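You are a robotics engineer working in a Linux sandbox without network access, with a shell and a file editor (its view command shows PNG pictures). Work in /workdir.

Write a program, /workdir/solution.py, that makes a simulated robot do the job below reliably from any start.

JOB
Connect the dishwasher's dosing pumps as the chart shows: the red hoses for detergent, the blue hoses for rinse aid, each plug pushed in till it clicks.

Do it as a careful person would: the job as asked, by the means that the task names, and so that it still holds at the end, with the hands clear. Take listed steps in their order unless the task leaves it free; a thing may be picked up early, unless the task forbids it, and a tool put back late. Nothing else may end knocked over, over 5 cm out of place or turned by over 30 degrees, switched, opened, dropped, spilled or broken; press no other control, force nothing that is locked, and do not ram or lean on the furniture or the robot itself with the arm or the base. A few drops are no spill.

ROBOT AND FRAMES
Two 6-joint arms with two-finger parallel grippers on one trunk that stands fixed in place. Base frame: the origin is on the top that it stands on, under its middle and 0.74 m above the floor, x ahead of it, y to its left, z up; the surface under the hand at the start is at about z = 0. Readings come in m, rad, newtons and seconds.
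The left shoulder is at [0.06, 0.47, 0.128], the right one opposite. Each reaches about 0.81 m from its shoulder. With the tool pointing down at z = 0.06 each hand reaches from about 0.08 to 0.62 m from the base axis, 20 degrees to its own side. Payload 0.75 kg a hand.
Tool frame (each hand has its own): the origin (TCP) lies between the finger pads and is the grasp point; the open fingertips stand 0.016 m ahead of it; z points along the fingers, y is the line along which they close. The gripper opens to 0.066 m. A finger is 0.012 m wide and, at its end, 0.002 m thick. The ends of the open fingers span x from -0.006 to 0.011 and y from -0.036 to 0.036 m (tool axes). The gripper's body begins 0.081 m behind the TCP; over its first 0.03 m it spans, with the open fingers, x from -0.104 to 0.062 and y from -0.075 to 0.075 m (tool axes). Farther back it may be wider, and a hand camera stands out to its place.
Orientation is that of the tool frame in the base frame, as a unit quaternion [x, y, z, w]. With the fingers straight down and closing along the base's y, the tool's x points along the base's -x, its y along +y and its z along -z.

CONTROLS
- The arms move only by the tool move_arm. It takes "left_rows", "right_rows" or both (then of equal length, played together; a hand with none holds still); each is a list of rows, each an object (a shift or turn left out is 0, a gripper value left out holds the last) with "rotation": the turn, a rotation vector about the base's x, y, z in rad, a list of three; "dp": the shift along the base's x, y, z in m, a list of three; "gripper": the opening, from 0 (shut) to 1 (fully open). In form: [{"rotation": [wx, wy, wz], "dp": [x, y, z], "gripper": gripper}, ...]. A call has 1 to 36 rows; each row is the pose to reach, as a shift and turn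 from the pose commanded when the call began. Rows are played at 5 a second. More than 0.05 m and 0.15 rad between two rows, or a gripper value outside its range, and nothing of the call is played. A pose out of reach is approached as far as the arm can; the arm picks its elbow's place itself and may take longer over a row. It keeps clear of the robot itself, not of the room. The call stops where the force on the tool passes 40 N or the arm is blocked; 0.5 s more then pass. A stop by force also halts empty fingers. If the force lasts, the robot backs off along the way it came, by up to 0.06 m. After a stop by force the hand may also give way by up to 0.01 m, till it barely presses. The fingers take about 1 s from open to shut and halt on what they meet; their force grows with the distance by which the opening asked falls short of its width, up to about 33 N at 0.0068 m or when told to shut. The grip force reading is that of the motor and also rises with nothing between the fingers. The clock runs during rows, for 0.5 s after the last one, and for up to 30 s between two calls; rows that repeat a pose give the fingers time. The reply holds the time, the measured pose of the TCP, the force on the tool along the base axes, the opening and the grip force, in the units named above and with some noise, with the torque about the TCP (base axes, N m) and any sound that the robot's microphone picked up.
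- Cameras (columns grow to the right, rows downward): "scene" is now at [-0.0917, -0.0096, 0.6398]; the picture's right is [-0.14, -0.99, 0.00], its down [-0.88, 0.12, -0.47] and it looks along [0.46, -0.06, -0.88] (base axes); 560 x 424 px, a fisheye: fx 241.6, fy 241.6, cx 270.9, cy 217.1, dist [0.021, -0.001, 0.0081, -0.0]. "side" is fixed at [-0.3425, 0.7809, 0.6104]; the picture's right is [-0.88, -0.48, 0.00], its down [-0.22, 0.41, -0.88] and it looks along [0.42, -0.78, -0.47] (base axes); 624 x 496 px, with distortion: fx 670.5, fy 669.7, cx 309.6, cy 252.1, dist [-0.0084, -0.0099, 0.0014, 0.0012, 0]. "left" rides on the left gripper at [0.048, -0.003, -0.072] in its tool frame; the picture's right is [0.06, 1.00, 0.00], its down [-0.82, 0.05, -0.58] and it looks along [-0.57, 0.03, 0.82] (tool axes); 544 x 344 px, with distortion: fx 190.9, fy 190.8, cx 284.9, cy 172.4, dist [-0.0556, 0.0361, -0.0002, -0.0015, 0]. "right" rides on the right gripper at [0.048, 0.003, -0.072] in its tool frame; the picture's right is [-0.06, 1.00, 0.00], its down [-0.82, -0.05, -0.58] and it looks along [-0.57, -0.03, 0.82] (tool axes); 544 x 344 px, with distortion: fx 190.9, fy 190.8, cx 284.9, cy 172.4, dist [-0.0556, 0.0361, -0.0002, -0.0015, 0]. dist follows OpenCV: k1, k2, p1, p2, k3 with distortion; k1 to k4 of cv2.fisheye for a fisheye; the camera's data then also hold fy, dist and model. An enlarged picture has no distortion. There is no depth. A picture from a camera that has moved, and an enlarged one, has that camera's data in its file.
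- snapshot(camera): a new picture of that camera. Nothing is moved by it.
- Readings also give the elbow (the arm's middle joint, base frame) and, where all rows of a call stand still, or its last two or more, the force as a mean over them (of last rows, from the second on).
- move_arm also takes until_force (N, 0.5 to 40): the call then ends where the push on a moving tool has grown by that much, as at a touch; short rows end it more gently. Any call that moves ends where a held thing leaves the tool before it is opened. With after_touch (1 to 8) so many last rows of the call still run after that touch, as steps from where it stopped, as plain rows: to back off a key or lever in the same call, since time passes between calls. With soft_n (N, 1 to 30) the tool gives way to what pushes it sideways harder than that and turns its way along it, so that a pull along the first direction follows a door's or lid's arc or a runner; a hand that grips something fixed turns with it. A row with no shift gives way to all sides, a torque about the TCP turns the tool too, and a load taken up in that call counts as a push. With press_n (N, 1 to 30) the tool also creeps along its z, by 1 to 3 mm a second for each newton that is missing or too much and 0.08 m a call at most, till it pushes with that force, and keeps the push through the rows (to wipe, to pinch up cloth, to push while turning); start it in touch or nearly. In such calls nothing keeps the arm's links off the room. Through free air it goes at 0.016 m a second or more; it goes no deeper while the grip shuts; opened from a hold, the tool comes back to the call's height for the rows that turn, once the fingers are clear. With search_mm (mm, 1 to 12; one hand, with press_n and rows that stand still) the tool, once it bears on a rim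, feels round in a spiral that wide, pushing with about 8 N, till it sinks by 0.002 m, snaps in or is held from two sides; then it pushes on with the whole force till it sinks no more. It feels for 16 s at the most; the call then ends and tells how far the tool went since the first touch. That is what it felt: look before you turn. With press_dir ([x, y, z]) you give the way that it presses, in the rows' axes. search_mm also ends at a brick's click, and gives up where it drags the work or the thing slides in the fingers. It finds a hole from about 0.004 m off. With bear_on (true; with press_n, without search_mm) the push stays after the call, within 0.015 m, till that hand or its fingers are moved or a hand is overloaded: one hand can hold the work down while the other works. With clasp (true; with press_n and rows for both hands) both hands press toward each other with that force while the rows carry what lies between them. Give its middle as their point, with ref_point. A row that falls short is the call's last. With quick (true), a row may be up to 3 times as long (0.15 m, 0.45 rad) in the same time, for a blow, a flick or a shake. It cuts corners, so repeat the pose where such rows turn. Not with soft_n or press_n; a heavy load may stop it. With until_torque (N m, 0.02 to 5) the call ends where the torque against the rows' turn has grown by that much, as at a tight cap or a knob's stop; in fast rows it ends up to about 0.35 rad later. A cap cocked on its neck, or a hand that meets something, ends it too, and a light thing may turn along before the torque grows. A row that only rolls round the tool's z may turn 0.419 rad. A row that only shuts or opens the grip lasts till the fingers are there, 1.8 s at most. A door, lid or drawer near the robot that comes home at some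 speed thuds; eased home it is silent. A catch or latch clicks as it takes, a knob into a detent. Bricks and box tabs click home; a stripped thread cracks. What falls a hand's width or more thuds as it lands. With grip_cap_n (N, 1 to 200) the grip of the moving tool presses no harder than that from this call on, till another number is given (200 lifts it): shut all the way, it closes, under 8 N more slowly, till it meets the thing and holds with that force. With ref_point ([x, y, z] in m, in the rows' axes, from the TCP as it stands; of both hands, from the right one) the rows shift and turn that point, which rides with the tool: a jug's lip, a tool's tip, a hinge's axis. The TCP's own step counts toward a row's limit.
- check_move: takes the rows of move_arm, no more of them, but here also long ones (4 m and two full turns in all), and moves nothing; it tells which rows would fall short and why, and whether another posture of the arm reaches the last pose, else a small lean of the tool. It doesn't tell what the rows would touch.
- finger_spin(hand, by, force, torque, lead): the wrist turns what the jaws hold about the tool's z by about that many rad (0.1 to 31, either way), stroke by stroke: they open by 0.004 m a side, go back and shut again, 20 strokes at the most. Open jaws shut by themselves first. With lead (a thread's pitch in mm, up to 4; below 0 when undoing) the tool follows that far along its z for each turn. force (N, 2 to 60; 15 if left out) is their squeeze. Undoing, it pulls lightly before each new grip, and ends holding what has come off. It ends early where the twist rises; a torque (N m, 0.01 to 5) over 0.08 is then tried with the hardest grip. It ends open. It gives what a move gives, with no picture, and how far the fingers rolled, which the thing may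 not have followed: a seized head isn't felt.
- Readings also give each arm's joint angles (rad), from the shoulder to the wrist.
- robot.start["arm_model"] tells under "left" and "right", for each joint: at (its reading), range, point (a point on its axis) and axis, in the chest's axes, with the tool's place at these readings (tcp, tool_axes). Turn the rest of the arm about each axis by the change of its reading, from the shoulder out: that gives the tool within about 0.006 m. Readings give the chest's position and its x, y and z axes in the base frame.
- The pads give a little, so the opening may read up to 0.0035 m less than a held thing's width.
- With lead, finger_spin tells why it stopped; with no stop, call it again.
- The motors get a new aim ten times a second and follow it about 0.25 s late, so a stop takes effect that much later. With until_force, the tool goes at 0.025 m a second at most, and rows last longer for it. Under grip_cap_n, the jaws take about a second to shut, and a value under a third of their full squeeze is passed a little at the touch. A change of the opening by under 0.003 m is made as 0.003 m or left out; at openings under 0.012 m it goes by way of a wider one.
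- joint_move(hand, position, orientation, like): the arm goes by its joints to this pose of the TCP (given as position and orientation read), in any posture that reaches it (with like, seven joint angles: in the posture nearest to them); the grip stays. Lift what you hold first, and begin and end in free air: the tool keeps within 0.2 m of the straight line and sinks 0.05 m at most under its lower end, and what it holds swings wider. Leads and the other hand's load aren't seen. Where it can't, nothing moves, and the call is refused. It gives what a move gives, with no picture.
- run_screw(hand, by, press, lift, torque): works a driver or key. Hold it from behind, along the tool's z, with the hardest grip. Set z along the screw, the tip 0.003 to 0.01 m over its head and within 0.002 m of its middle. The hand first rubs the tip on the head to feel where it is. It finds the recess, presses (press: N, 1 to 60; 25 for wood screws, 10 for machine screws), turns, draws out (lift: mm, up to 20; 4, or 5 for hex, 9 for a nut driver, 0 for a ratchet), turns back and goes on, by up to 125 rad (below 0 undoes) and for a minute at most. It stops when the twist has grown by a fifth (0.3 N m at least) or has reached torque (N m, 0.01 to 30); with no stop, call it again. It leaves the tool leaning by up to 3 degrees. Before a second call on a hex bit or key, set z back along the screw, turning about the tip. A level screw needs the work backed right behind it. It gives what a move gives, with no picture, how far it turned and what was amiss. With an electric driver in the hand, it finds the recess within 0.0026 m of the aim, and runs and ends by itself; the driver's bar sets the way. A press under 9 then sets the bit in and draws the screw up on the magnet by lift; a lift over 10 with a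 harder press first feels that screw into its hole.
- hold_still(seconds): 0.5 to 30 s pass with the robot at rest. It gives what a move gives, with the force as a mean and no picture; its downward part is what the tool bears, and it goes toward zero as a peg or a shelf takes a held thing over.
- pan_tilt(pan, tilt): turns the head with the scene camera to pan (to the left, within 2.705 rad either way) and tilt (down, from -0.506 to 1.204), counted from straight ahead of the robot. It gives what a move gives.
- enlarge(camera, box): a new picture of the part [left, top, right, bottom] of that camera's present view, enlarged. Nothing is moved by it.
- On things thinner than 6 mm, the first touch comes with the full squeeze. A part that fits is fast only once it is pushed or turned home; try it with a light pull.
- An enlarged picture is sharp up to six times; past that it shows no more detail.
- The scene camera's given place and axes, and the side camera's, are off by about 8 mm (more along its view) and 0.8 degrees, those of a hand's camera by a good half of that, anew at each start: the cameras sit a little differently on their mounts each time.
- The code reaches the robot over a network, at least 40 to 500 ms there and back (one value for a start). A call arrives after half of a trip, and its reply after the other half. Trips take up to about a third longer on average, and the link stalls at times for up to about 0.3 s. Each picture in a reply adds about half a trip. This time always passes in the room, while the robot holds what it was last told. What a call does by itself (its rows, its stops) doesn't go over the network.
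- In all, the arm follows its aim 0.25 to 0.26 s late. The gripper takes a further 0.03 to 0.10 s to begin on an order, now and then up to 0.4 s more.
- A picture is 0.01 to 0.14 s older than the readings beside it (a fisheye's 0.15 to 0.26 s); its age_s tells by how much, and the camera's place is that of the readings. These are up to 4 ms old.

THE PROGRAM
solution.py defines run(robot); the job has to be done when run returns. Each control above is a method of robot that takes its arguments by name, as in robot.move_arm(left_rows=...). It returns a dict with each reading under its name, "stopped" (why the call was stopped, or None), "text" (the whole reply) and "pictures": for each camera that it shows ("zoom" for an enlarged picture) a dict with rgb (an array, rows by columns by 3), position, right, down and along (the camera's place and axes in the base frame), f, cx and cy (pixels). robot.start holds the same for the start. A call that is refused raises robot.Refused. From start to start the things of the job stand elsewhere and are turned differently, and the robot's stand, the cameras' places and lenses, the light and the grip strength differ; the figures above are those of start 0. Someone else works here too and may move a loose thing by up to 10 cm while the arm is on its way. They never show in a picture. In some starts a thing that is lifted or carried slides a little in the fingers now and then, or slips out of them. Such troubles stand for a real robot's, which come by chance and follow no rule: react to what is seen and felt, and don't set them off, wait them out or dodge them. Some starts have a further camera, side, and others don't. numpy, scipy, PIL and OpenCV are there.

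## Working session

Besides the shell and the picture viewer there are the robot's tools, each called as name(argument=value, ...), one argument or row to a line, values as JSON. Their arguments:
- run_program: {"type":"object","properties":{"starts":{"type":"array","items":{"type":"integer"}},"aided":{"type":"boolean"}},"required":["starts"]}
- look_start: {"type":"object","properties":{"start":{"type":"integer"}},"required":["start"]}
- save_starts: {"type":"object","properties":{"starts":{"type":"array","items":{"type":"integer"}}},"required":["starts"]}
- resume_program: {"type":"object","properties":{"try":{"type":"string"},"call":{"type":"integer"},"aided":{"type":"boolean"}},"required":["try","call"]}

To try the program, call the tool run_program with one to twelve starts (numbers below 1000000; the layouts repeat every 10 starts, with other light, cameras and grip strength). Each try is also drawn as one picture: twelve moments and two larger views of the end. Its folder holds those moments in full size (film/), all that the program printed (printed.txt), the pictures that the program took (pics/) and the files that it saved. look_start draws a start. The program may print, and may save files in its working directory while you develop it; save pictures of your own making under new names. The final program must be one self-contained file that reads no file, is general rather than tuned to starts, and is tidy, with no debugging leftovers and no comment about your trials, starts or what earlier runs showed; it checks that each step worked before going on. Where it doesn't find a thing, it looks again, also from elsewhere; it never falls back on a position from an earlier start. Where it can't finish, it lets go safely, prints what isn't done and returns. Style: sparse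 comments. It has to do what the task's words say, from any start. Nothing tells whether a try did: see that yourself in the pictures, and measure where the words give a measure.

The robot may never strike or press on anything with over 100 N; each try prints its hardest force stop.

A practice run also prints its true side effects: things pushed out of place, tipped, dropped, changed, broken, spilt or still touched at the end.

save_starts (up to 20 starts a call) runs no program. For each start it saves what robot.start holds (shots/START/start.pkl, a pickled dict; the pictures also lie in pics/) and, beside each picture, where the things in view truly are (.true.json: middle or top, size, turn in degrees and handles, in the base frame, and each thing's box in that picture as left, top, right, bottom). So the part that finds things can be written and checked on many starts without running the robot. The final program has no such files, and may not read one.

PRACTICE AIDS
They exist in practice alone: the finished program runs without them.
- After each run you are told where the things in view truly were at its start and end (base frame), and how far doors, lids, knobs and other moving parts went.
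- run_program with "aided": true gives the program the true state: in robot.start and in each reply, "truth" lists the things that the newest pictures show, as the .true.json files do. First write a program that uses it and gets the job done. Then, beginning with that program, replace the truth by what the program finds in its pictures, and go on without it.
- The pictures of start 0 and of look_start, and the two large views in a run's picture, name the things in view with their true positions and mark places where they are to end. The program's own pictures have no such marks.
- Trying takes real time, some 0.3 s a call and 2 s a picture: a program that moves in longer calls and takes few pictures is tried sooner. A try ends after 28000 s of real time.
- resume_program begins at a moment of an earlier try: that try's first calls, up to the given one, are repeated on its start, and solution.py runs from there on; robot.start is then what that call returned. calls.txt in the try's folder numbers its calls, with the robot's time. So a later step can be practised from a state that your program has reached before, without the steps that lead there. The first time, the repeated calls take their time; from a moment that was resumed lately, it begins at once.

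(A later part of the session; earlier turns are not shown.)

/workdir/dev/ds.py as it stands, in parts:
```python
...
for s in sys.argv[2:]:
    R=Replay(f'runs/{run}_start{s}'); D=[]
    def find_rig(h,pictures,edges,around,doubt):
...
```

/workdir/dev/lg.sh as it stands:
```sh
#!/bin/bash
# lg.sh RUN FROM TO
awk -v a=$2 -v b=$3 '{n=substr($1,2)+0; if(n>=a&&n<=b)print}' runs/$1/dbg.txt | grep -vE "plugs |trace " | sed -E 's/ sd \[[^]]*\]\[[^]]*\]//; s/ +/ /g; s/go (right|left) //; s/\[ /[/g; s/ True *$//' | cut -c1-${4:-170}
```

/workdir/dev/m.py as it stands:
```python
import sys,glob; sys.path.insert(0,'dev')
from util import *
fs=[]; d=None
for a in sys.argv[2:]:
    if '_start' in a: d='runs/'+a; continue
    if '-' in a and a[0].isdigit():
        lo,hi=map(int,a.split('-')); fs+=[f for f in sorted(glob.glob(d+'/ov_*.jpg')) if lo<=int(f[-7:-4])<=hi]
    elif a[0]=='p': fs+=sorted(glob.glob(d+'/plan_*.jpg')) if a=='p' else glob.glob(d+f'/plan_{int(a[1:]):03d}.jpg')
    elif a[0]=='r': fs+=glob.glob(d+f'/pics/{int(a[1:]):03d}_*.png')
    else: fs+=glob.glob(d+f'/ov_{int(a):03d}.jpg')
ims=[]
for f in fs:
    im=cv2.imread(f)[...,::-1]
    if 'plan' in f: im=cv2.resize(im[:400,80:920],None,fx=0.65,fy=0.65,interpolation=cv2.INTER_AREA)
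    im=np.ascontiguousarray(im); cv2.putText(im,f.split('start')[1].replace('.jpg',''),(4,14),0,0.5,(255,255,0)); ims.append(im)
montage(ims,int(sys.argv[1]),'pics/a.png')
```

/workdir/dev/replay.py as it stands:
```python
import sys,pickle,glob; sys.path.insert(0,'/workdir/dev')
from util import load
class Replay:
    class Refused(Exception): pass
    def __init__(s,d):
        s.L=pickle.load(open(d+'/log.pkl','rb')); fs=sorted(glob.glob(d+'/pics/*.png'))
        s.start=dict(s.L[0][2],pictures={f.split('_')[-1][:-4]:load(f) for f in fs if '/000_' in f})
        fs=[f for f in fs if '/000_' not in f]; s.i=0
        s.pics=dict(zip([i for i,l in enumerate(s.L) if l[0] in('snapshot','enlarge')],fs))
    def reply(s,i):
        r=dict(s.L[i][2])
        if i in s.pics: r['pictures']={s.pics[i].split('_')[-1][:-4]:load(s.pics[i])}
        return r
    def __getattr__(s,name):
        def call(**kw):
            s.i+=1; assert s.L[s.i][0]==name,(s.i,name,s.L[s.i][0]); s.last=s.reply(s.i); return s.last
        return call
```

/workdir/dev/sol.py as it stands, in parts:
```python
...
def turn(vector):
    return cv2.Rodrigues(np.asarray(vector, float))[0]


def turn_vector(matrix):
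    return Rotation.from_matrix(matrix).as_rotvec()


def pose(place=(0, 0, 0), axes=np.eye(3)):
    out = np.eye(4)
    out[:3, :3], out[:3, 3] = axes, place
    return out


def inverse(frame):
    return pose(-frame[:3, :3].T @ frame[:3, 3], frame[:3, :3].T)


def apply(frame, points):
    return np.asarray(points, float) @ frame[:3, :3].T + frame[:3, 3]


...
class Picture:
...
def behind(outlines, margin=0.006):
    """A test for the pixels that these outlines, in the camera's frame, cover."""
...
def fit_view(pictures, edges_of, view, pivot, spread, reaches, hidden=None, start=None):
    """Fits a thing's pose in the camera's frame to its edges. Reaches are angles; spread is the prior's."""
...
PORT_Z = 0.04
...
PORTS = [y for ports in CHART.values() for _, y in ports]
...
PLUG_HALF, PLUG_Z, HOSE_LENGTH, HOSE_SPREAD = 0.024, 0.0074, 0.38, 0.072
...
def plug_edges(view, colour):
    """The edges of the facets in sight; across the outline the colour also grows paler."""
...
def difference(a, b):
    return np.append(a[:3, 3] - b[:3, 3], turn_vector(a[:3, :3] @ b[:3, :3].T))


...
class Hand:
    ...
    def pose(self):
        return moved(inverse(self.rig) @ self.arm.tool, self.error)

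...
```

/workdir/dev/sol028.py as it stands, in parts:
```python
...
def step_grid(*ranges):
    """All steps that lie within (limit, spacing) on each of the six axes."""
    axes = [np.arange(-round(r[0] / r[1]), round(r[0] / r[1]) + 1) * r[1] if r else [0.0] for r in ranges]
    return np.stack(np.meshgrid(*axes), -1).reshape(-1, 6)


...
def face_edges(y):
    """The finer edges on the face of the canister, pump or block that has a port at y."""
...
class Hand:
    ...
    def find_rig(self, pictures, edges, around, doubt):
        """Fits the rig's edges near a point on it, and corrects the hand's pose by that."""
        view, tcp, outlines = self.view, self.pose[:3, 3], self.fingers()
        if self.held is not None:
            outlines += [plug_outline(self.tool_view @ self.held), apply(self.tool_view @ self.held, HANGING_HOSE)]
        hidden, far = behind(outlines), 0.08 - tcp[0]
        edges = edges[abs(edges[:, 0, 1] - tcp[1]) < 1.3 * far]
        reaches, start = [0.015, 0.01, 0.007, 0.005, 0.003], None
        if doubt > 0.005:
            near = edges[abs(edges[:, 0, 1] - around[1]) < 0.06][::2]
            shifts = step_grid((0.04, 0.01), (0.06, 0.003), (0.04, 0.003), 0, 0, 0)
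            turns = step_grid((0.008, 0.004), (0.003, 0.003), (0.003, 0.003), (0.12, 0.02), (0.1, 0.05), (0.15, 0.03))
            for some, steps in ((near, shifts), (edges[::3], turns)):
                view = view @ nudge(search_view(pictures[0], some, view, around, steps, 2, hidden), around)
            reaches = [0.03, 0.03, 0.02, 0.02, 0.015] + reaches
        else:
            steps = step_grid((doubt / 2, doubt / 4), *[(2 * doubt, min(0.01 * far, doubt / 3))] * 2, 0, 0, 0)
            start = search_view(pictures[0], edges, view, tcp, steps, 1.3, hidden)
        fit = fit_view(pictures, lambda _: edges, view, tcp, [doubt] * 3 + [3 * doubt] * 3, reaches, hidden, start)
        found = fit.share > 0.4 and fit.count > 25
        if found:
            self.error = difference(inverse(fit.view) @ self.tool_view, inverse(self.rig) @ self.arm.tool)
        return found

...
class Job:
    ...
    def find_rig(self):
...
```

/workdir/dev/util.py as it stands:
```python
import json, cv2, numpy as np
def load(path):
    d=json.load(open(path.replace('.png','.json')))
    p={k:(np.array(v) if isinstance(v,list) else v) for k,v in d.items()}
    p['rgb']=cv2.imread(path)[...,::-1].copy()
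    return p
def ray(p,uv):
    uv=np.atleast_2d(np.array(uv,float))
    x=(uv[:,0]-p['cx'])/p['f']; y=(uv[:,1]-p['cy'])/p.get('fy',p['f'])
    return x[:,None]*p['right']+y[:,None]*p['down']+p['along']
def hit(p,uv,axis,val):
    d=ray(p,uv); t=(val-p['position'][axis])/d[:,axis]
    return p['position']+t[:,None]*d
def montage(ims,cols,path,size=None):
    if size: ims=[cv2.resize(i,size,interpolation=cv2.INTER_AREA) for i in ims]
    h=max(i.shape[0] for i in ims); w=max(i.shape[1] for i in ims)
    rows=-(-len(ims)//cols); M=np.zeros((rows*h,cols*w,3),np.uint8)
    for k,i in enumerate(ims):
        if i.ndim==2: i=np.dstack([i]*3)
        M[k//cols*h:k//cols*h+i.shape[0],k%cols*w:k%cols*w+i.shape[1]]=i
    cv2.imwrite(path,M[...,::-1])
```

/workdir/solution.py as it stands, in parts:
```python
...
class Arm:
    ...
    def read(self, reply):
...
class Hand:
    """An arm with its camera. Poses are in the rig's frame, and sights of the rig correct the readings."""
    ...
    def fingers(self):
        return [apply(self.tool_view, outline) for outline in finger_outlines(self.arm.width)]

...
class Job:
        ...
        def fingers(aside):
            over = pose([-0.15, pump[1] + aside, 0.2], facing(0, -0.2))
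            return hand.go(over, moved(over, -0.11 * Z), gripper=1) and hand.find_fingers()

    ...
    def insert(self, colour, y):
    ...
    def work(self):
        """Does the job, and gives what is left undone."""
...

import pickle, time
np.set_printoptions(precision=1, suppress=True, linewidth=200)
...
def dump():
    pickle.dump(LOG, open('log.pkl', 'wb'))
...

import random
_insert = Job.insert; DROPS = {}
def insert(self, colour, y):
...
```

View /workdir/pics/a.png

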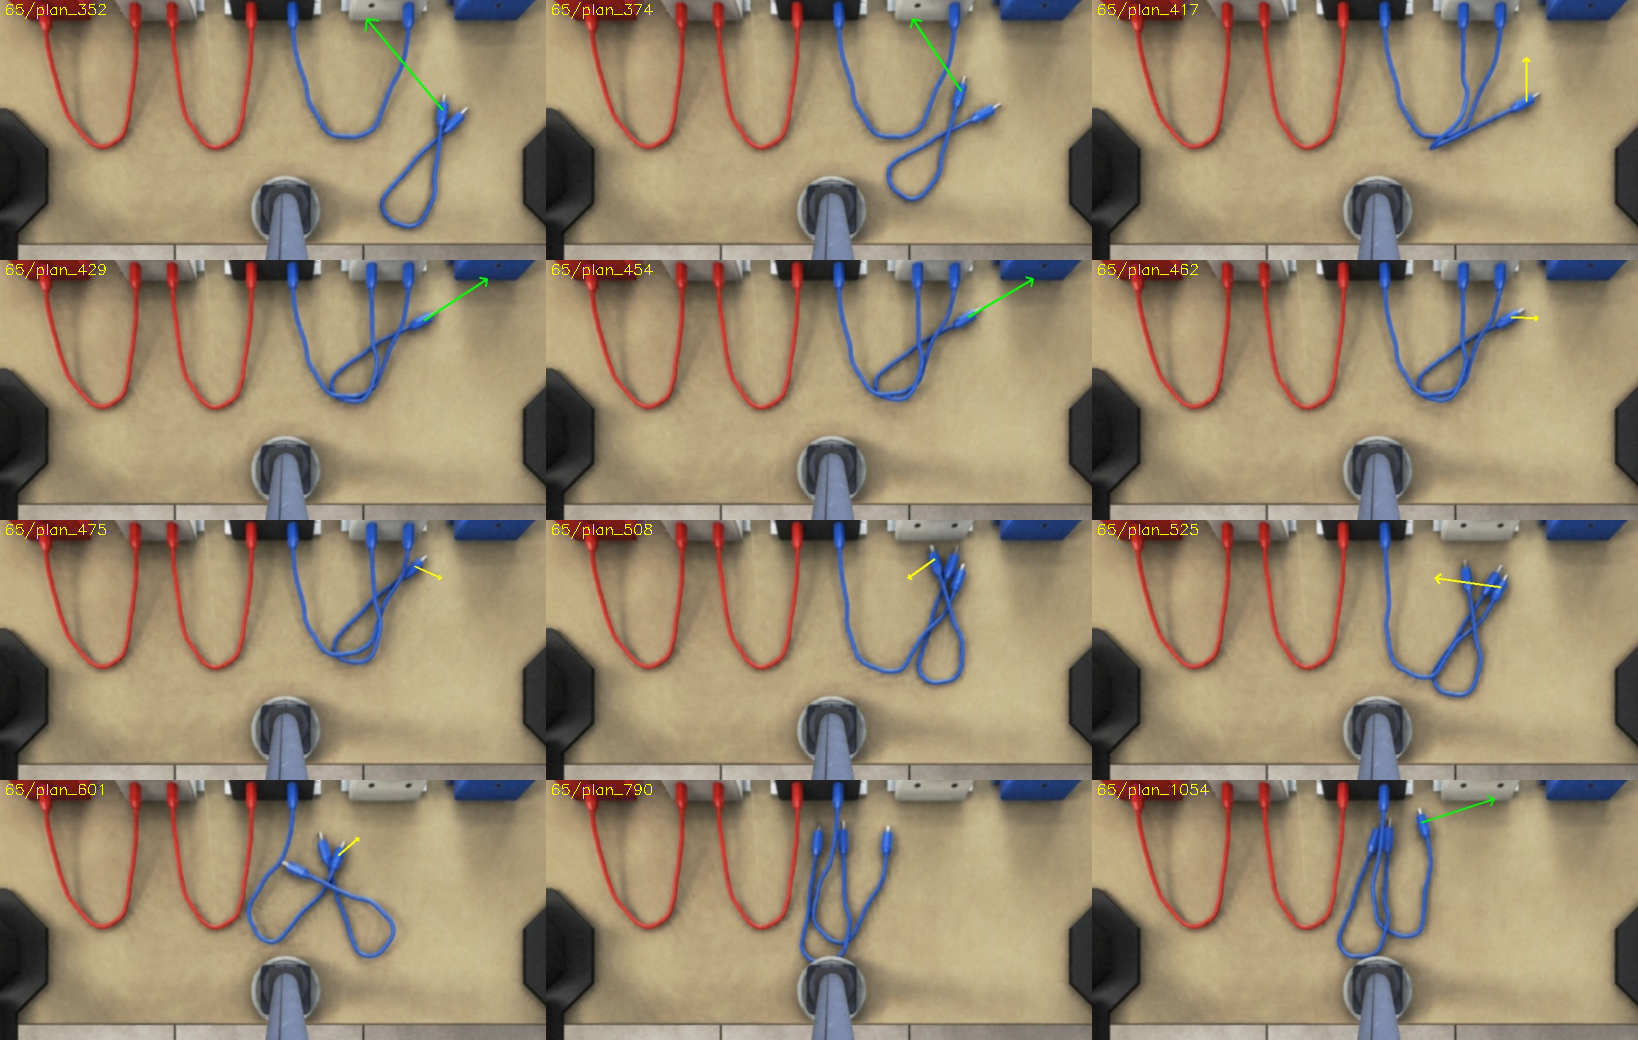

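```bash
cd /workdir; python3 - <<'E'
import pickle,numpy as np
L=pickle.load(open('runs/028_start65/log.pkl','rb'))
for y in (0.35,-0.01):
  seq=[]
  for i,(n,k,r) in enumerate(L):
    for t in r.get('truth',[]):
        if 'plug' in t['name'] and abs(t['centre'][1]-y)<0.003 and abs(t['centre'][2]-0.04)<0.003 and t['centre'][0]>0.28:
            v=(round((t['centre'][0]-0.276)*1000),round(t['yaw']+90),t['tilt']-90)
            if not seq or seq[-1][1][0]!=v[0]: seq.append((i,v))
  print(y,seq)
print([(i,r['heard']) for i,(n,k,r) in enumerate(L) if r.get('heard')])
E
dev/lg.sh 028_start65 57 86 200;  dev/lg.sh 028_start65 429 487 150 | grep -v reaches
```

```text
0.35 [(71, (5, -2, 5)), (72, (7, -2, 5)), (75, (8, -2, 6)), (78, (14, 0, 1)), (81, (11, -1, 2))]
-0.01 [(338, (5, 1, -1)), (339, (7, 1, -1)), (341, (9, 1, -2)), (343, (10, 1, -1)), (344, (14, 2, -3)), (830, (12, -2, 2)), (1049, (10, -5, 2))]
[(78, 'snap'), (115, 'snap'), (154, 'snap'), (216, 'snap'), (297, 'snap'), (344, 'snap'), (409, 'snap'), (484, 'pop'), (487, 'pop'), (1086, 'snap'), (1169, 'snap')]
[57] reaches True [-57.6 329.9 51.2][1. 
[58] [-57.6 329.9 51.2] miss [-1.4 -1.5 0.9] F [-1.5 -0.9 6.1] True tip [-25.4 -1.6 1. ]
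[59] plug [-49.4 328.9 40.3][0.1 0.7 0. ]truth [0.251, 0.348, 0.04] 0.0 90 (share 0.66 n 207)
[59] grip True 0.0137 [-8.1 -0.1 -7.1] [-0.2 0.2 1.2] 0.66
[60] rig True [-14.6 1.2 -1.5 -13.9 53.9 53.1] (share 0.69 n 72) tip [-25.9 -1.8 0.2]
[61] [-47.7 329.9 51.1] miss [0.5 -0.4 -0.1] F [-8.4 6.3 1.7] True tip [-13.5 -0.4 0.2]
[62] plug [-37.4 329.6 39.2][-0.2 0.7 0.2]truth [0.264, 0.349, 0.038] 0.0 91 (share 0.60 n 187)
[62] grip True 0.0137 [-8. -0.1 -7.1] [-0.1 0.3 1.1] 0.60
[63] rig True [-14.3 1.3 -1.4 -15.4 56.1 53.4] (share 0.77 n 77) tip [-12.9 -0.6 -0.8]
[64] [-36.6 329.9 51.2] miss [-0.4 0.2 0.4] F [-7.9 6.3 2.5] True tip [-3.4 0.2 0.6]
[65] press 0 [-0.3 -1.1 1.5] T[1. -1. -1.] -1 2 E[-1.3 -0.1 2.5] [-3.4 2.2 1.8] 
[66] press 0 [0.3 -0.2 0.6] T[1. -0. -1.] -1 2 E[-0.7 -0.1 1.8] [-14.1 4.5 5.6] 
[67] press 2 [0.5 0. 0.1] T[1. -0. -2.] -1 2 E[-0.5 0.1 2.3] [-19.1 6.9 5.5] 
[68] press 4 [0.6 0.2 -0.4] T[2. -0. -2.] -2 4 E[-1.4 0.1 1.8] [-17.6 6.2 2.6] 
[69] press 6 [0.7 0.2 -0.6] T[2. -0. -2.] -2 4 E[-1.3 0.1 1.6] [-22.1 9.7 5.8] 
[70] press 8 [2.2 0.8 -0.4] T[3. -0. -2.] -2 5 E[-0.8 0.8 1.8] [-13.1 4.6 -2.2] 
[71] press 8 [3.8 0.7 -0.4] T[5. -0. -2.] -2 5 E[-1.2 0.6 1.7] [-16.5 8.7 -1.4] 
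[72] press 8 [6.2 0.7 -0.3] T[7. -0. -2.] -2 5 E[-0.8 0.6 1.9] [-16.3 8.9 1.2] 
[73] press 8 [6.3 0.8 -0.3] T[7. -0. -2.] -2 5 E[-0.7 0.7 1.9] [-24.3 7.9 2.3] 
[74] press 12 [6.6 0.8 -0.8] T[7. -0. -2.] -2 5 E[-0.4 0.5 1.5] [-31.9 6.6 8.9] 
[75] press 16 [6.7 0.6 -0.9] T[8. -0. -2.] -2 6 E[-1.3 0.4 1.4] [-34.8 3.4 7. ] 
[76] press 20 [8. 1.4 -1.1] T[8. -0. -2.] -2 5 E[-0. 1.1 1.9] [-30.9 -0.3 -4.4] 
[77] press 20 [8.2 1.4 -1.1] T[8. -0. -2.] -2 5 E[0.3 1.2 2. ] [-30.4 3.4 -5.4] 
[78] press 22 [13.5 0.4 3. ] T[14. -0. 0.] 0 1 E[-0.5 0.2 2.2] [-12. 3.4 6.2] snap 
[79] press 14 [14. 0.8 1.6] T[14. -0. 0.] 0 1 E[0. 0.7 1.6] [-30. 7.8 5.5] 
[80] press 17 [14.2 1. 1.4] T[14. -0. 0.] 0 1 E[0.2 0.8 1.5] [-36.4 11.3 7.6] 
[81] PUSH
[81] INSERT
[83] [-41.1 331.6 79. ] miss [-9.2 2.3 -5.8] F [4.6 -1. -10.4] True tip [-16.9 4.1 21.7]
[84] [-87.3 457.9 300. ] miss [0. 0.8 0.4] F [-5. -2.2 -10.8]
[86] TASKS [(-3.0, 0.0, 'r', '[-49. 190.]', 0.199, True), (0.21, 0.0, 'r', '[-46. 13.]', 0.03, True), (0.24, 0.0, 'r', '[-39. 85.]', 0.145, True), (0.25, 0.0, 'b', '[-49. -35.]', -0.03, True), (0.26, 
[429] TASKS [(-3.0, 0.0, 'b', '[-63. -234.]', -0.33, True)]
[430] HOLD [0. -35. 0.]
[433] [-66.9 -225.1 49.2] miss [0.9 0.1 -0.5] F [3.1 15.6 -3.3]
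[434] plug [-49.6 -237.4 6.5][-11.3 4.4 -63.1]truth [0.237, -0.212, 0.008] 117.0 91 (share 0.58 n 201)
[438] [-52.1 -227.3 23.7] miss [-1.4 2.4 -2. ] F [-10.3 21. 6.5]
[439] plug [-47.6 -237.6 7.5][-9. -13.3 -73.4]truth [0.239, -0.211, 0.011] 101.0 103 (share 0.88 n 265)
[440] [-51.2 -225.7 16.4] miss [-1. -2.8 -2.1] F [-11.6 6.1 14.1]
[441] [-51.2 -225.7 15.1] miss [-1.1 -2.9 -0.9] F [-11. 10.6 14.1]
[442] [-51.2 -225.7 15. ] miss [-1. -2.8 -0.8] F [-10.5 11.1 14.9]
[443] [-51.2 -225.7 15. ] miss [-1. -2.8 -0.8] F [-11.1 11. 14.7]
[445] plug [-45.4 -241.4 6.9][-9.3 -13.4 -70.6]truth [0.241, -0.217, 0.011] 103.0 104 (share 0.70 n 243)
[445] grip True 0.0137 [-11.2 -0. -8. ] [0.5 0.1 1.1] 0.70
[445] PICK True [-63. -234. 7.4][0. 0. -66.] -0.33
[446] [-60.8 -312.7 79.1] miss [5. 75.4 -53.7] F [0.5 3.3 0.6] False stopped in row 5 (right hand): the force on the tool passed its limit at 40 N (th
[448] [-58.2 -236.5 54.3] miss [-1.4 -1.3 -6.6] F [-2.9 -2.5 -10.8] True tip [-45. 57. 10.]
[449] DROPPED -0.33
[451] [-64.9 -217.8 73.5] miss [1.4 0.2 -0.4] F [-0.2 -4.4 -6.8] True tip [-49.2 -53.9 35.1]
[452] [-77.1 -482. 300. ] miss [1.8 2.2 9.1] F [0. 1.6 -9.3]
[454] TASKS [(-3.0, 0.0, 'b', '[-58. -231.]', -0.33, True)]
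[455] HOLD [0. -35. 0.]
[456] [-62.9 -222.6 49.2] miss [-0.7 -2. -2.2] F [0.9 3.3 6. ]
[457] plug [-47.3 -232.4 7.4][-22.6 8.2 -60.4]truth [0.24, -0.208, 0.009] 117.0 93 (share 0.93 n 306)
[459] [-48.5 -221.1 23.6] miss [-10.5 3.8 5.9] F [-2.7 -1.5 0.2] False stopped in row 2 (right hand): the force on the tool passed its limit at 40 N (
[459] PICK False [-58. -231. 7.4][0. 0. -60.] -0.33
[460] [-77.1 -482. 300. ] miss [1.6 1. 5.8] F [0.8 2.4 -8.9]
[462] TASKS [(-3.0, 0.0, 'b', '[-59. -226.]', -0.33, True)]
[463] HOLD [0. -35. 0.]
[466] [-118.6 -123.8 45.6] miss [0.1 0.6 0.1] F [1.3 11. -6. ]
[467] [-118.6 -123.8 15.6] miss [0.2 -1.8 3.1] F [0.9 1. 4.6]
[468] [-118.6 -123.8 15.6] miss [0.2 1. 0.2] F [-0.7 -16.9 0.9]
[469] SPOT [-60. -266. 0.]
[470] [-119.6 -162.3 17.6] miss [-1.3 -0. 1.1] F [-0.1 3.7 4.4]
[470] DRAW [-59. -226. 7.4][0. 0. -60.] 0.0051
[472] [-128.1 -151.3 48.5] miss [0.2 1.9 -3.7] F [0.5 -2.7 -8.4]
[473] [-77.1 -482. 300. ] miss [-0.2 0.7 10.1] F [-4.5 0.7 -11.1]
[475] TASKS [(-3.0, 0.24, 'b', '[-42. -219.]', -0.33, True)]
[476] HOLD [0. -35. 0.]
[478] [-141.5 -161.3 45.6] miss [0.3 -0.1 -2. ] F [-0.5 0.8 -6.5]
[479] [-141.5 -161.3 15.6] miss [-0.5 -1.9 1.8] F [-0.7 3.7 6.6]
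[480] [-141.5 -161.3 15.6] miss [-0.3 -1.1 1.8] F [-1.5 -18.5 9. ]
[481] [-141.5 -161.3 15.6] miss [-0.3 -0.8 1.8] F [-6.1 -4.4 17. ]
[482] [-141.5 -161.3 18.2] miss [-0.5 -1.8 -0.8] F [-1.7 12.9 -5. ]
[483] SPOT [-60. -259. 0.]
[484] [-160.1 -203.2 19.5] miss [4.5 4.1 5. ] F [4.2 4.5 5.9] True pop 
[484] DRAW [-42. -219. 7.4][0. 0. -48.] 0.004
[486] [-171. -197.5 53.5] miss [8.3 -4. -3.5] F [15.5 -0.5 -11.9]
[487] [-77.1 -482. 300. ] miss [-9.5 3.5 7.1] F [-5.9 1.2 -12.6] True pop 
```

```bash
cd /workdir; cat > dev/ds2.py <<'E'
import sys,pickle,importlib,types; sys.path.insert(0,'dev')
from replay import *
run=sys.argv[1]
for s in sys.argv[2:]:
    src=open(f'runs/{run}_start{s}/solution.py').read()
    head=src.split('import pickle, time')[0]; drop=src[src.index('import random'):] if 'import random' in src else ''
    S=types.ModuleType('S'); S.P=lambda *a:None; S.SHORT=[]; exec(head+drop,S.__dict__)
    R=Replay(f'runs/{run}_start{s}'); D=[]; fp=S.Hand.find_plug
    def find_plug(h,colour,guess,searches):
        o=fp(h,colour,guess,searches)
        if searches is S.SEEK_IN_PORT: D.append(dict(s=int(s),run=run,i=R.i,file=R.pics[R.i],prev=R.pics[R.i-1],colour=colour,guess=guess,out=o,view=h.view,tool_view=h.tool_view,width=h.arm.width,truth=R.last.get('truth'),pose=h.pose,fingers=h.fingers()))
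        return o
    S.Hand.find_plug=find_plug
    try: S.Job(R).work()
    except Exception as e: print('ended',R.i,repr(e))
    pickle.dump(D,open(f'dev/s{run}_{s}.pkl','wb')); print(s,len(D),R.i,len(R.L),flush=True)
E
(python3 dev/ds2.py 027 50 51 57 59 62 63 66 68 > /tmp/a.txt 2>&1 & python3 dev/ds2.py 028 66 76 86 64 69 60 67 > /tmp/b.txt 2>&1; wait); cat /tmp/a.txt /tmp/b.txt
```

```text
Still running in the background as job /tmp/bash_jobs.1000/2f598095f939 (pid 7381).
```

```bash
cat /tmp/a.txt /tmp/b.txt; ps aux | grep ds2 | head -5; nproc; uptime
```

```text
50 8 543 544
51 8 566 567
57 8 578 579
59 8 530 531
62 8 547 548
63 8 541 542
66 8 534 535
76 8 532 533
86 8 589 590
64 8 524 525
69 8 530 531
60 8 610 611
67 8 595 596
agent     7613  0.0  0.0   4320  2680 ?        S    22:03   0:00 grep ds2
2
 22:03:12 up  6:29,  0 users,  load average: 1.41, 1.91, 1.62
```

```bash
cd /workdir; cat > dev/r5.py <<'E'
import sys,pickle,glob; sys.path.insert(0,'dev')
from util import *
from sol import *
np.set_printoptions(precision=1,suppress=True,linewidth=200)
D=[d for f in sorted(glob.glob('dev/s02[78]_*.pkl')) for d in pickle.load(open(f,'rb'))]
def est(d,sy,sz,sr):
    pic=Picture(load(d['file'])); y=d['guess'][1,3]; o=d['out']
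    g=pose([o[0,3],y,PORT_Z],turn(turn_vector(o[:3,:3])*[1,0,0])); view=d['view']@g
    st=difference(inverse(g)@o,np.eye(4))
    f=fit_view([pic],lambda v:plug_edges(v,d['colour']),view,PLUG_HALF*X*0.5,[0.003,sy,sz,0.05,sr,sr],[0.01,0.005,0.005],behind(d['fingers'],0),st)
    p=inverse(d['view'])@f.view; return apply(p,PLUG_HALF*X)*1000-[0,y*1000,40],f.share
A=np.array([np.r_[d['guess'][1,3],apply(d['out'],PLUG_HALF*X)*1000-[0,d['guess'][1,3]*1000,40],d['out'][2,3]*1000-40,np.degrees(turn_vector(d['out'][:3,:3]))] for d in D])
for y in PORTS:
    a=A[abs(A[:,0]-y)<0.002,1:]; print(y,len(a),a.mean(0),a.std(0))
print('corr depth~z',np.polyfit(A[:,4],A[:,1],1),np.corrcoef(A[:,4],A[:,1])[0,1], 'resid',np.std(A[:,1]-np.polyval(np.polyfit(A[:,4],A[:,1],1),A[:,4])),np.std(A[:,1]))
for k in (0.6,0.8,1.0):
    v=A[:,1]+k*A[:,4]; print(k,v.mean().round(2),v.std().round(2),v.min().round(2),v.max().round(2),[v[abs(A[:,0]-y)<0.002].mean().round(1) for y in PORTS])
print(inverse(D[0]['view'])[:3,3]*1000)
E
python3 dev/r5.py
```

```text
0.33 14 [13.4 -0.2  0.   0.3  1.9  0.6  0.4] [0.8 0.4 0.2 0.3 3.4 0.8 0.4]
0.199 14 [13.4  0.1  0.1  0.4 -0.   0.8  0.2] [0.3 0.1 0.2 0.2 0.3 0.6 0.2]
0.145 14 [13.5 -0.1  0.1  0.4 -0.2  0.8 -0.1] [0.3 0.1 0.1 0.2 0.6 0.4 0.5]
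0.03 14 [14.1  0.3  0.1  0.3 -0.2  0.5 -0.1] [0.2 0.1 0.2 0.2 0.2 0.7 0.2]
-0.33 14 [13.   0.  -0.   0.5 -0.4  1.2 -0.7] [0.3 0.1 0.4 0.2 1.  0.7 0.5]
-0.145 14 [13.6  0.2  0.   0.3 -0.   0.7  0.6] [0.4 0.1 0.2 0.2 0.5 0.7 0.3]
-0.199 14 [13.4 -0.1  0.1  0.4  0.2  0.7 -0.7] [0.3 0.1 0.1 0.2 0.5 0.5 0.3]
-0.03 14 [13.9 -0.2  0.1  0.4  0.   0.7  0.5] [0.6 0.1 0.3 0.3 0.4 0.4 0.3]
corr depth~z [-1.1 14. ] -0.526544778073143 resid 0.45557029259672405 0.535872125452659
0.6 13.77 0.47 12.67 14.82 [np.float64(13.6), np.float64(13.7), np.float64(13.8), np.float64(14.3), np.float64(13.3), np.float64(13.8), np.float64(13.7), np.float64(14.1)]
0.8 13.84 0.46 12.69 14.86 [np.float64(13.6), np.float64(13.7), np.float64(13.9), np.float64(14.3), np.float64(13.4), np.float64(13.8), np.float64(13.8), np.float64(14.2)]
1.0 13.92 0.46 12.71 14.89 [np.float64(13.7), np.float64(13.8), np.float64(14.0), np.float64(14.4), np.float64(13.5), np.float64(13.9), np.float64(13.9), np.float64(14.3)]
[-122.2  330.4   96.9]
```

```bash
cd /workdir; dev/lg.sh 028_start76 84 125 170 | grep -E "grip|rig|INSERT|PICK|plug"; echo; dev/lg.sh 028_start86 340 410 170 | grep -E "grip|rig|INSERT|PICK|plug"; grep -E "PUSH False" -B6 runs/028_start6[07]/dbg.txt | grep -E "press|PUSH" | cut -c6-140
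```

```text
[87] plug [-35.8 -141.4 10.4][6. -1.9 -16.9]truth [0.212, -0.122, 0.008] -18.0 90 (share 0.68 n 234)
[87] grip True 0.0135 [-7.7 -0. -6.4] [0.3 -0.3 0.6] 0.68
[87] PICK True [-35. -141. 7.4][0. 0. -18.] -0.199
[89] [-57.1 -198.9 51.9] miss [0.1 59.5 29.3] F [-1.6 0. -0.2] False stopped in row 5 (right hand): the held thing left the tool; the commanded pose is now the measured o
[89] INSERT False
[98] plug [-23.3 -111.3 10.9][7.8 -1.2 -7.4]truth [0.225, -0.093, 0.008] -8.0 90 (share 0.81 n 280)
[100] plug [-22.4 -111.2 11.3][8.5 -0.9 -7.2]truth [0.225, -0.093, 0.008] -8.0 90 (share 0.89 n 283)
[103] plug [-21.9 -111.9 11. ][8.6 -0.8 -7.1]truth [0.225, -0.094, 0.008] -8.0 90 (share 0.74 n 234)
[103] grip True 0.0135 [-9. 0. -5.9] [0.1 7.3 -0.1] 0.74
[103] PICK True [-22. -113. 7.4][0. 0. -6.] -0.199
[105] [-60.8 -199. 52. ] miss [1.4 81.2 31.7] F [-0.2 0.6 -0.5] False stopped in row 5 (right hand): the held thing left the tool; the commanded pose is now the measured 
[105] INSERT False
[114] plug [-14.1 -73.5 9.8][8.8 0.6 7.4]truth [0.234, -0.056, 0.008] 7.0 90 (share 0.85 n 295)
[116] plug [-12.7 -73.2 9.6][8.9 0.9 7.5]truth [0.234, -0.056, 0.008] 7.0 90 (share 0.77 n 268)
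[119] plug [-12.1 -73.4 9.4][8.5 0.5 7.5]truth [0.234, -0.056, 0.008] 7.0 90 (share 0.71 n 226)
[119] grip True 0.0135 [-9.8 0.1 -5.4] [-0.8 6.3 0.1] 0.71
[119] PICK True [-13. -76. 7.4][0. 0. 6.] -0.199
[122] plug [-47.2 -197.9 43.6][0.1 0.2 -0.5]truth [0.198, -0.18, 0.04] -1.0 89 (share 0.69 n 218)
[122] grip True 0.0135 [-10. 0.1 -5.3] [-0.7 6.3 0.1] 0.69
[123] rig True [-4. 10.2 -5.6 -30.5 40.2 100.9] (share 0.87 n 66) tip [-27. -1.9 -0.8]
[125] plug [-39.5 -198.8 39.8][0. 0.3 0.3]truth [0.21, -0.179, 0.041] 0.0 89 (share 0.71 n 225)
[125] grip True 0.0135 [-10. 0.1 -5.3] [-0.7 6.2 0.1] 0.71

[343] plug [-17.4 272.4 7.6][9.3 2. 4.1]truth [0.239, 0.295, 0.008] 5.0 90 (share 0.79 n 273)
[345] plug [-16.4 272. 6.2][9.4 2. 4.1]truth [0.239, 0.295, 0.008] 5.0 90 (share 0.65 n 210)
[349] plug [-16.2 272. 6. ][8.3 2.1 3.7]truth [0.239, 0.295, 0.008] 4.0 90 (share 0.60 n 192)
[349] grip True 0.0135 [-9. -0. -4.9] [-1.1 7.4 -0.7] 0.60
[349] PICK True [-11. 275. 7.4][0. 0. 6.] 0.199
[353] plug [-48.7 200.2 39.9][0.9 0.6 -0. ]truth [0.209, 0.222, 0.04] 0.0 91 (share 0.71 n 227)
[353] grip True 0.0135 [-9.1 -0.1 -4.9] [-0.9 7.4 -0.6] 0.71
[354] rig False [2.6 13.7 -3.1 33.1 44.3 64.4] (share 0.28 n 26) tip [-24.7 1.3 -0.5]
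[354] INSERT False
[364] plug [-17. 272.7 7.5][9.2 2. 4.1]truth [0.239, 0.295, 0.008] 4.0 90 (share 0.81 n 279)
[366] plug [-16.1 272.1 6.3][9.1 2. 4.1]truth [0.239, 0.295, 0.008] 4.0 90 (share 0.68 n 215)
[372] plug [-16.3 272.2 6.1][9.4 2.2 3.8]truth [0.239, 0.295, 0.008] 4.0 90 (share 0.62 n 199)
[372] grip True 0.0135 [-9. -0.1 -4.7] [0.1 7.4 0. ] 0.62
[372] PICK True [-11. 275. 7.4][0. 0. 6.] 0.199
[376] plug [-47.7 202. 38.8][1.2 0.4 -0.1]truth [0.211, 0.224, 0.04] 0.0 91 (share 0.70 n 226)
[376] grip True 0.0135 [-9.1 -0.2 -4.6] [0.2 7.4 -0. ] 0.70
[377] rig False [2.6 13.7 -3.1 33.1 44.3 64.4] (share 0.27 n 26) tip [-23.7 3.1 -1.4]
[377] INSERT False
[398] plug [-51.2 224.8 8.1][8.8 0.4 -21. ]truth [0.208, 0.245, 0.008] -21.0 90 (share 0.91 n 286)
[400] plug [-50.7 223.9 7. ][8.6 0.5 -21. ]truth [0.208, 0.245, 0.008] -21.0 90 (share 0.92 n 287)
[403] plug [-50.4 224.4 6.4][7.7 0.6 -21. ]truth [0.208, 0.245, 0.008] -21.0 90 (share 0.74 n 231)
[403] grip True 0.0135 [-8.1 -0.1 -4.8] [-0.8 0.1 0.5] 0.74
[403] PICK True [-40. 225. 7.4][0. 0. -18.] 0.199
[406] plug [-48.3 199. 41.2][0.9 0.3 -0.1]truth [0.208, 0.22, 0.041] -1.0 91 (share 0.72 n 224)
[406] grip True 0.0135 [-8.1 -0.1 -4.8] [-0.7 0.2 0.3] 0.72
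[407] rig True [9.2 15. -2.1 31.5 41.6 57.2] (share 0.80 n 63) tip [-17.7 1.1 2.1]
[409] plug [-38.2 199.1 40.8][-0.1 0.6 0. ]truth [0.212, 0.219, 0.04] 0.0 91 (share 0.72 n 227)
[409] grip True 0.0135 [-8.1 -0.1 -4.8] [-0.7 0.2 0.3] 0.72
[410] rig True [9.1 14.7 -2.4 30.6 41.4 55.8] (share 0.79 n 64) tip [-14.2 -0.4 0.2]
028_start60/dbg.txt-[336]   press 4 [0.9 0.1 1.9] T[0. 0. 2.] -1 1 E[0.9 0.1 0.1] [-9.4 -8.2  0.7]  
028_start60/dbg.txt-[337]   press 4 [1.3 0.1 1.3] T[0. 0. 1.] -1 1 E[1.3 0.  0.5] [-10.5  -8.5  -0.8]  
028_start60/dbg.txt-[338]   press 6 [ 1.6 -0.   0.7] T[1. 0. 1.] -1 1 E[ 0.6 -0.  -0.1] [-6.2  2.7  5.2]  
028_start60/dbg.txt-[339]   press 8 [ 2.1 -0.4  0.3] T[2. 0. 1.] -1 1 E[ 0.1 -0.5 -0.5] [-13.7  -7.2  -0.4]  
028_start60/dbg.txt-[340]   press 10 [ 2.5 -0.4  0.4] T[2. 0. 0.] -1 1 E[ 0.5 -0.4  0.7] [-14.2  -7.   -2.6]  
028_start60/dbg.txt-[341]   press 12 [ 2.8 -0.4  0.1] T[2. 0. 0.] -1 1 E[ 0.8 -0.3  0.4] [-15.6  -7.8  -1.6]  
028_start60/dbg.txt:[342] PUSH False
028_start60/dbg.txt-[526]   press 2 [2.4 0.3 0.5] T[2. 0. 1.] -1 1 E[ 0.4  0.3 -0.3] [-3.9 -2.9 -3.3]  
028_start60/dbg.txt-[527]   press 4 [2.6 0.3 0.5] T[2. 0. 1.] -1 1 E[ 0.6  0.3 -0.3] [-2.6  1.3 -2.8]  
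028_start60/dbg.txt-[528]   press 6 [2.7 0.3 0.3] T[2. 0. 0.] -1 0 E[0.7 0.4 0.6] [-10.5  -5.9  -0.4]  
028_start60/dbg.txt-[529]   press 8 [2.8 0.4 0.2] T[2. 0. 0.] -1 0 E[0.8 0.4 0.5] [-3.8  7.  -7.7]  
028_start60/dbg.txt-[530]   press 10 [2.8 0.4 0.2] T[2. 0. 0.] -1 0 E[0.8 0.4 0.5] [-10.2   4.6  -2.8]  
028_start60/dbg.txt-[531]   press 12 [3.2 0.3 0.3] T[2. 0. 0.] -1 0 E[1.2 0.3 0.6] [-12.   -1.9  -1.9]  
028_start60/dbg.txt:[532] PUSH False
028_start67/dbg.txt-[260]   press 2 [ 0.5  1.6 -1.3] T[ 0.  1. -3.] 1 0 E[0.5 0.4 2.1] [-1.1  9.8 -6.5]  
028_start67/dbg.txt-[261]   press 4 [ 0.6  1.5 -1.2] T[ 0.  1. -3.] 1 0 E[0.6 0.3 2.2] [-3.9  8.1 -6.4]  
028_start67/dbg.txt-[262]   press 6 [ 0.6  1.4 -1.1] T[ 0.  1. -2.] 0 0 E[0.6 0.3 1.3] [-9.2  3.7 -5.1]  
028_start67/dbg.txt-[263]   press 8 [ 0.6  1.3 -1.1] T[ 0.  1. -2.] 1 0 E[0.6 0.1 1.3] [-11.7   7.8  -6.4]  
028_start67/dbg.txt-[264]   press 10 [ 0.6  1.2 -1. ] T[ 0.  1. -2.] 0 0 E[0.6 0.2 1.4] [-10.6   7.6  -5.1]  
028_start67/dbg.txt-[265]   press 12 [ 0.6  1.2 -1. ] T[ 0.  1. -2.] 1 0 E[0.6 0.1 1.4] [-11.1  11.6  -5.9]  
028_start67/dbg.txt:[266] PUSH False
028_start67/dbg.txt-[452]   press 2 [ 1.2 -0.9  0.6] T[ 0. -1.  1.] -2 2 E[ 1.2 -0.  -0.1] [-13.    2.    2.7]  
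028_start67/dbg.txt-[453]   press 4 [ 1.2 -0.8  0.2] T[ 0. -1.  0.] -3 2 E[1.2 0.1 0.6] [-15.3   1.9   3.5]  
028_start67/dbg.txt-[454]   press 6 [ 1.1 -0.6 -0.2] T[ 0. -1.  0.] -3 3 E[1.1 0.4 0.2] [-17.6   5.6   0.9]  
028_start67/dbg.txt-[455]   press 8 [ 1.2 -0.6 -0.2] T[ 0. -1.  0.] -3 3 E[1.2 0.3 0.2] [-14.5   1.5   5.7]  
028_start67/dbg.txt-[456]   press 10 [ 1.2 -0.6 -0.3] T[ 0. -1.  0.] -3 3 E[1.2 0.4 0.1] [-21.5   3.6   2.1]  
028_start67/dbg.txt-[457]   press 12 [ 1.3 -0.6 -0.5] T[ 0. -1.  0.] -3 4 E[ 1.3  0.3 -0.1] [-25.6   4.6   1.3]  
028_start67/dbg.txt:[458] PUSH False
```

```bash
cd /workdir; python3 dev/m.py 3 028_start86 354 377 407; cat /tmp/a.txt | tail -2; grep -c "rig False" runs/02[5-8]_*/dbg.txt | grep -v ":0"
```

```text
63 8 541 542
66 8 718 719
runs/028_start86/dbg.txt:2
```

View /workdir/pics/a.png

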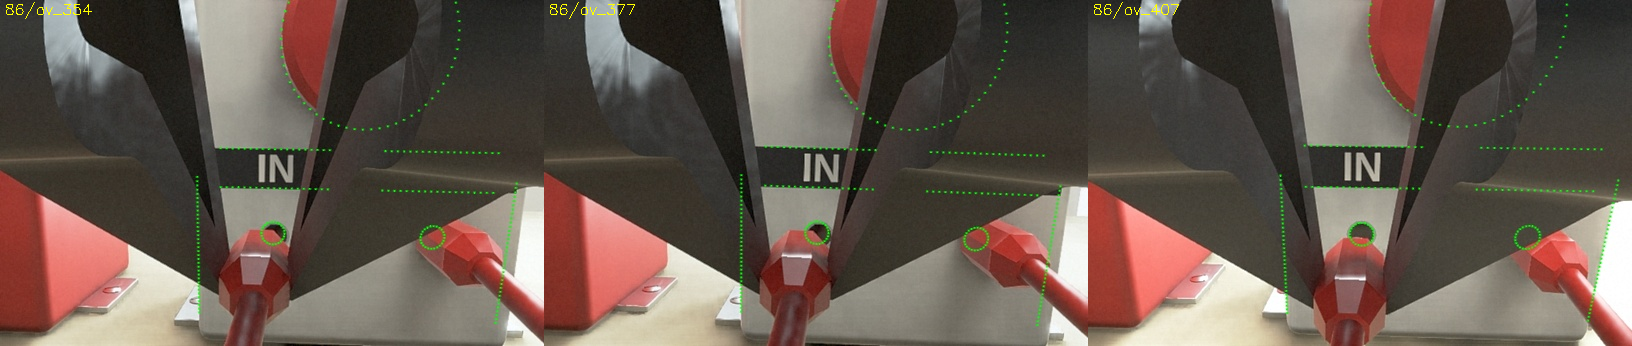

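```bash
cd /workdir; ls dev/d02*.pkl | tr '\n' ' '; cat > dev/r6.py <<'E'
import sys,pickle,glob,types; sys.path.insert(0,'dev')
from util import *
src=open('dev/sol028.py').read()
def mod(t):
    S=types.ModuleType('S'); exec(t,S.__dict__); return S
A=mod(src); B=mod(src.replace('step_grid((doubt / 2, doubt / 4), *[','step_grid((2 * doubt, doubt / 2), *['))
np.set_printoptions(precision=1,suppress=True,linewidth=200)
def go(S,d):
    h=S.Hand.__new__(S.Hand); h.rig=np.eye(4); h.error=np.zeros(6); h.tool_view=d['tool_view']; h.held=d['held']
    h.arm=types.SimpleNamespace(tool=d['pose'],width=d['width']); y=round(d['around'][1],3)
    e=S.face_edges(y)
    if h.held is None: e=e[np.linalg.norm(e[:,0]-d['around'],axis=1)>0.006]
    return h.find_rig([S.Picture(load(d['files'][0]))],e,d['around'],d['doubt']),h.pose
out=[]
for f in sys.argv[1:]:
    for d in pickle.load(open(f,'rb')):
        if d['kind']!='rig' or len(d['files'])>1 or d['doubt']<0.003: continue
        (a,p),(b,q)=go(A,d),go(B,d); e=(q-p)[:3,3]*1000; out.append(e)
        if a!=b or abs(e).max()>0.7: print(f,d['i'],d['around'][1],d['held'] is None,a,b,e,(p-d['pose'])[:3,3]*1000)
print(len(out),np.std(out,0))
E
ls -la dev/d024_1.pkl dev/d025_4*.pkl 2>/dev/null
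```

```text
dev/d020_0.pkl dev/d020_5.pkl dev/d020_6.pkl dev/d020_9.pkl dev/d023_0.pkl dev/d023_5.pkl dev/d023_6.pkl dev/d023_9.pkl dev/d024_1.pkl dev/d024_2.pkl dev/d024_3.pkl dev/d024_4.pkl dev/d024_5.pkl dev/d024_7.pkl dev/d024_8.pkl dev/d024_9.pkl -rw-r--r-- 1 agent agent 470108 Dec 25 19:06 dev/d024_1.pkl
```

```bash
cd /workdir; (timeout 500 python3 dev/r6.py dev/d023_*.pkl dev/d020_6.pkl dev/d020_0.pkl > /tmp/c.txt 2>&1 & timeout 500 python3 dev/r6.py dev/d024_*.pkl > /tmp/d.txt 2>&1; wait); cat /tmp/c.txt /tmp/d.txt
```

```text
dev/d023_5.pkl 261 0.33 True True True [-2.5  0.3  1.2] [-2.5 -3.9 -0.1]
dev/d023_5.pkl 599 0.199 True True True [-2.2  0.3  0.5] [ 0.2 -1.   1.3]
dev/d023_5.pkl 614 0.03 True True False [-0.6  0.3  0.5] [ 0.6 -0.3 -0.5]
dev/d023_5.pkl 628 -0.145 True False True [4.9 2.6 0.7] [0. 0. 0.]
dev/d023_5.pkl 640 -0.03 True True True [ 2.3 -0.6 -0.6] [ 1.5  2.5 -0.6]
dev/d023_6.pkl 362 0.33 True True True [-1.7  0.5  0.6] [-2.7 -2.8 -2.2]
dev/d023_6.pkl 367 0.199 True True False [ 0.  -3.9 -1.6] [-0.   3.9  1.6]
dev/d023_6.pkl 379 0.03 True True True [-0.7 -0.2  0.2] [-0.4 -0.8 -0.7]
dev/d023_9.pkl 359 0.199 True True True [-1.4  0.3  0.5] [-1.   5.1  0.6]
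dev/d023_9.pkl 370 0.03 True True True [-1.5 -0.4  0.5] [ 0.1 -0.5  0.1]
dev/d023_9.pkl 372 0.03 True True False [-0.1  0.3  0.1] [ 0.1 -0.3 -0.1]
dev/d023_9.pkl 421 0.145 True True True [-3.3 -1.4  1.5] [-1.9 -0.3  0.8]
dev/d023_9.pkl 454 -0.03 True True True [ 0.8 -0.2 -0.2] [-0.8 -2.1  0.8]
dev/d023_9.pkl 501 -0.145 True True False [ 3.1 -9.  -0.1] [-3.1  9.   0.1]
Traceback (most recent call last):
  File "/workdir/dev/r6.py", line 17, in <module>
    if d['kind']!='rig' or len(d['files'])>1 or d['doubt']<0.003: continue
                               ~^^^^^^^^^
KeyError: 'files'
dev/d024_3.pkl 397 -0.199 True True True [-1.2 -0.6  0.5] [-0.4 -0.2 -0.1]
dev/d024_5.pkl 348 0.33 True True True [-2.   0.2  0.6] [-1.7 -5.2 -1.7]
dev/d024_5.pkl 373 -0.33 True True True [-0.7 -0.4  0.8] [-4.6  1.5 -2.2]
dev/d024_5.pkl 380 -0.145 True True True [ 1.5 -0.7 -0.4] [ 2.9 -0.7  1.7]
dev/d024_5.pkl 454 -0.33 True True True [-1.   0.5  0.8] [-5.7 -2.1 -1. ]
dev/d024_5.pkl 460 -0.145 True True True [ 1.  -0.5 -0.4] [ 3.7 -1.6  1.7]
dev/d024_5.pkl 531 -0.33 True True True [-1.   0.9  0.8] [-5.7 -1.9 -0.8]
dev/d024_5.pkl 538 -0.145 True True True [ 1.5 -0.8 -0.5] [ 3.6 -1.4  1.6]
184 [0.3 0.1 0.1]
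```

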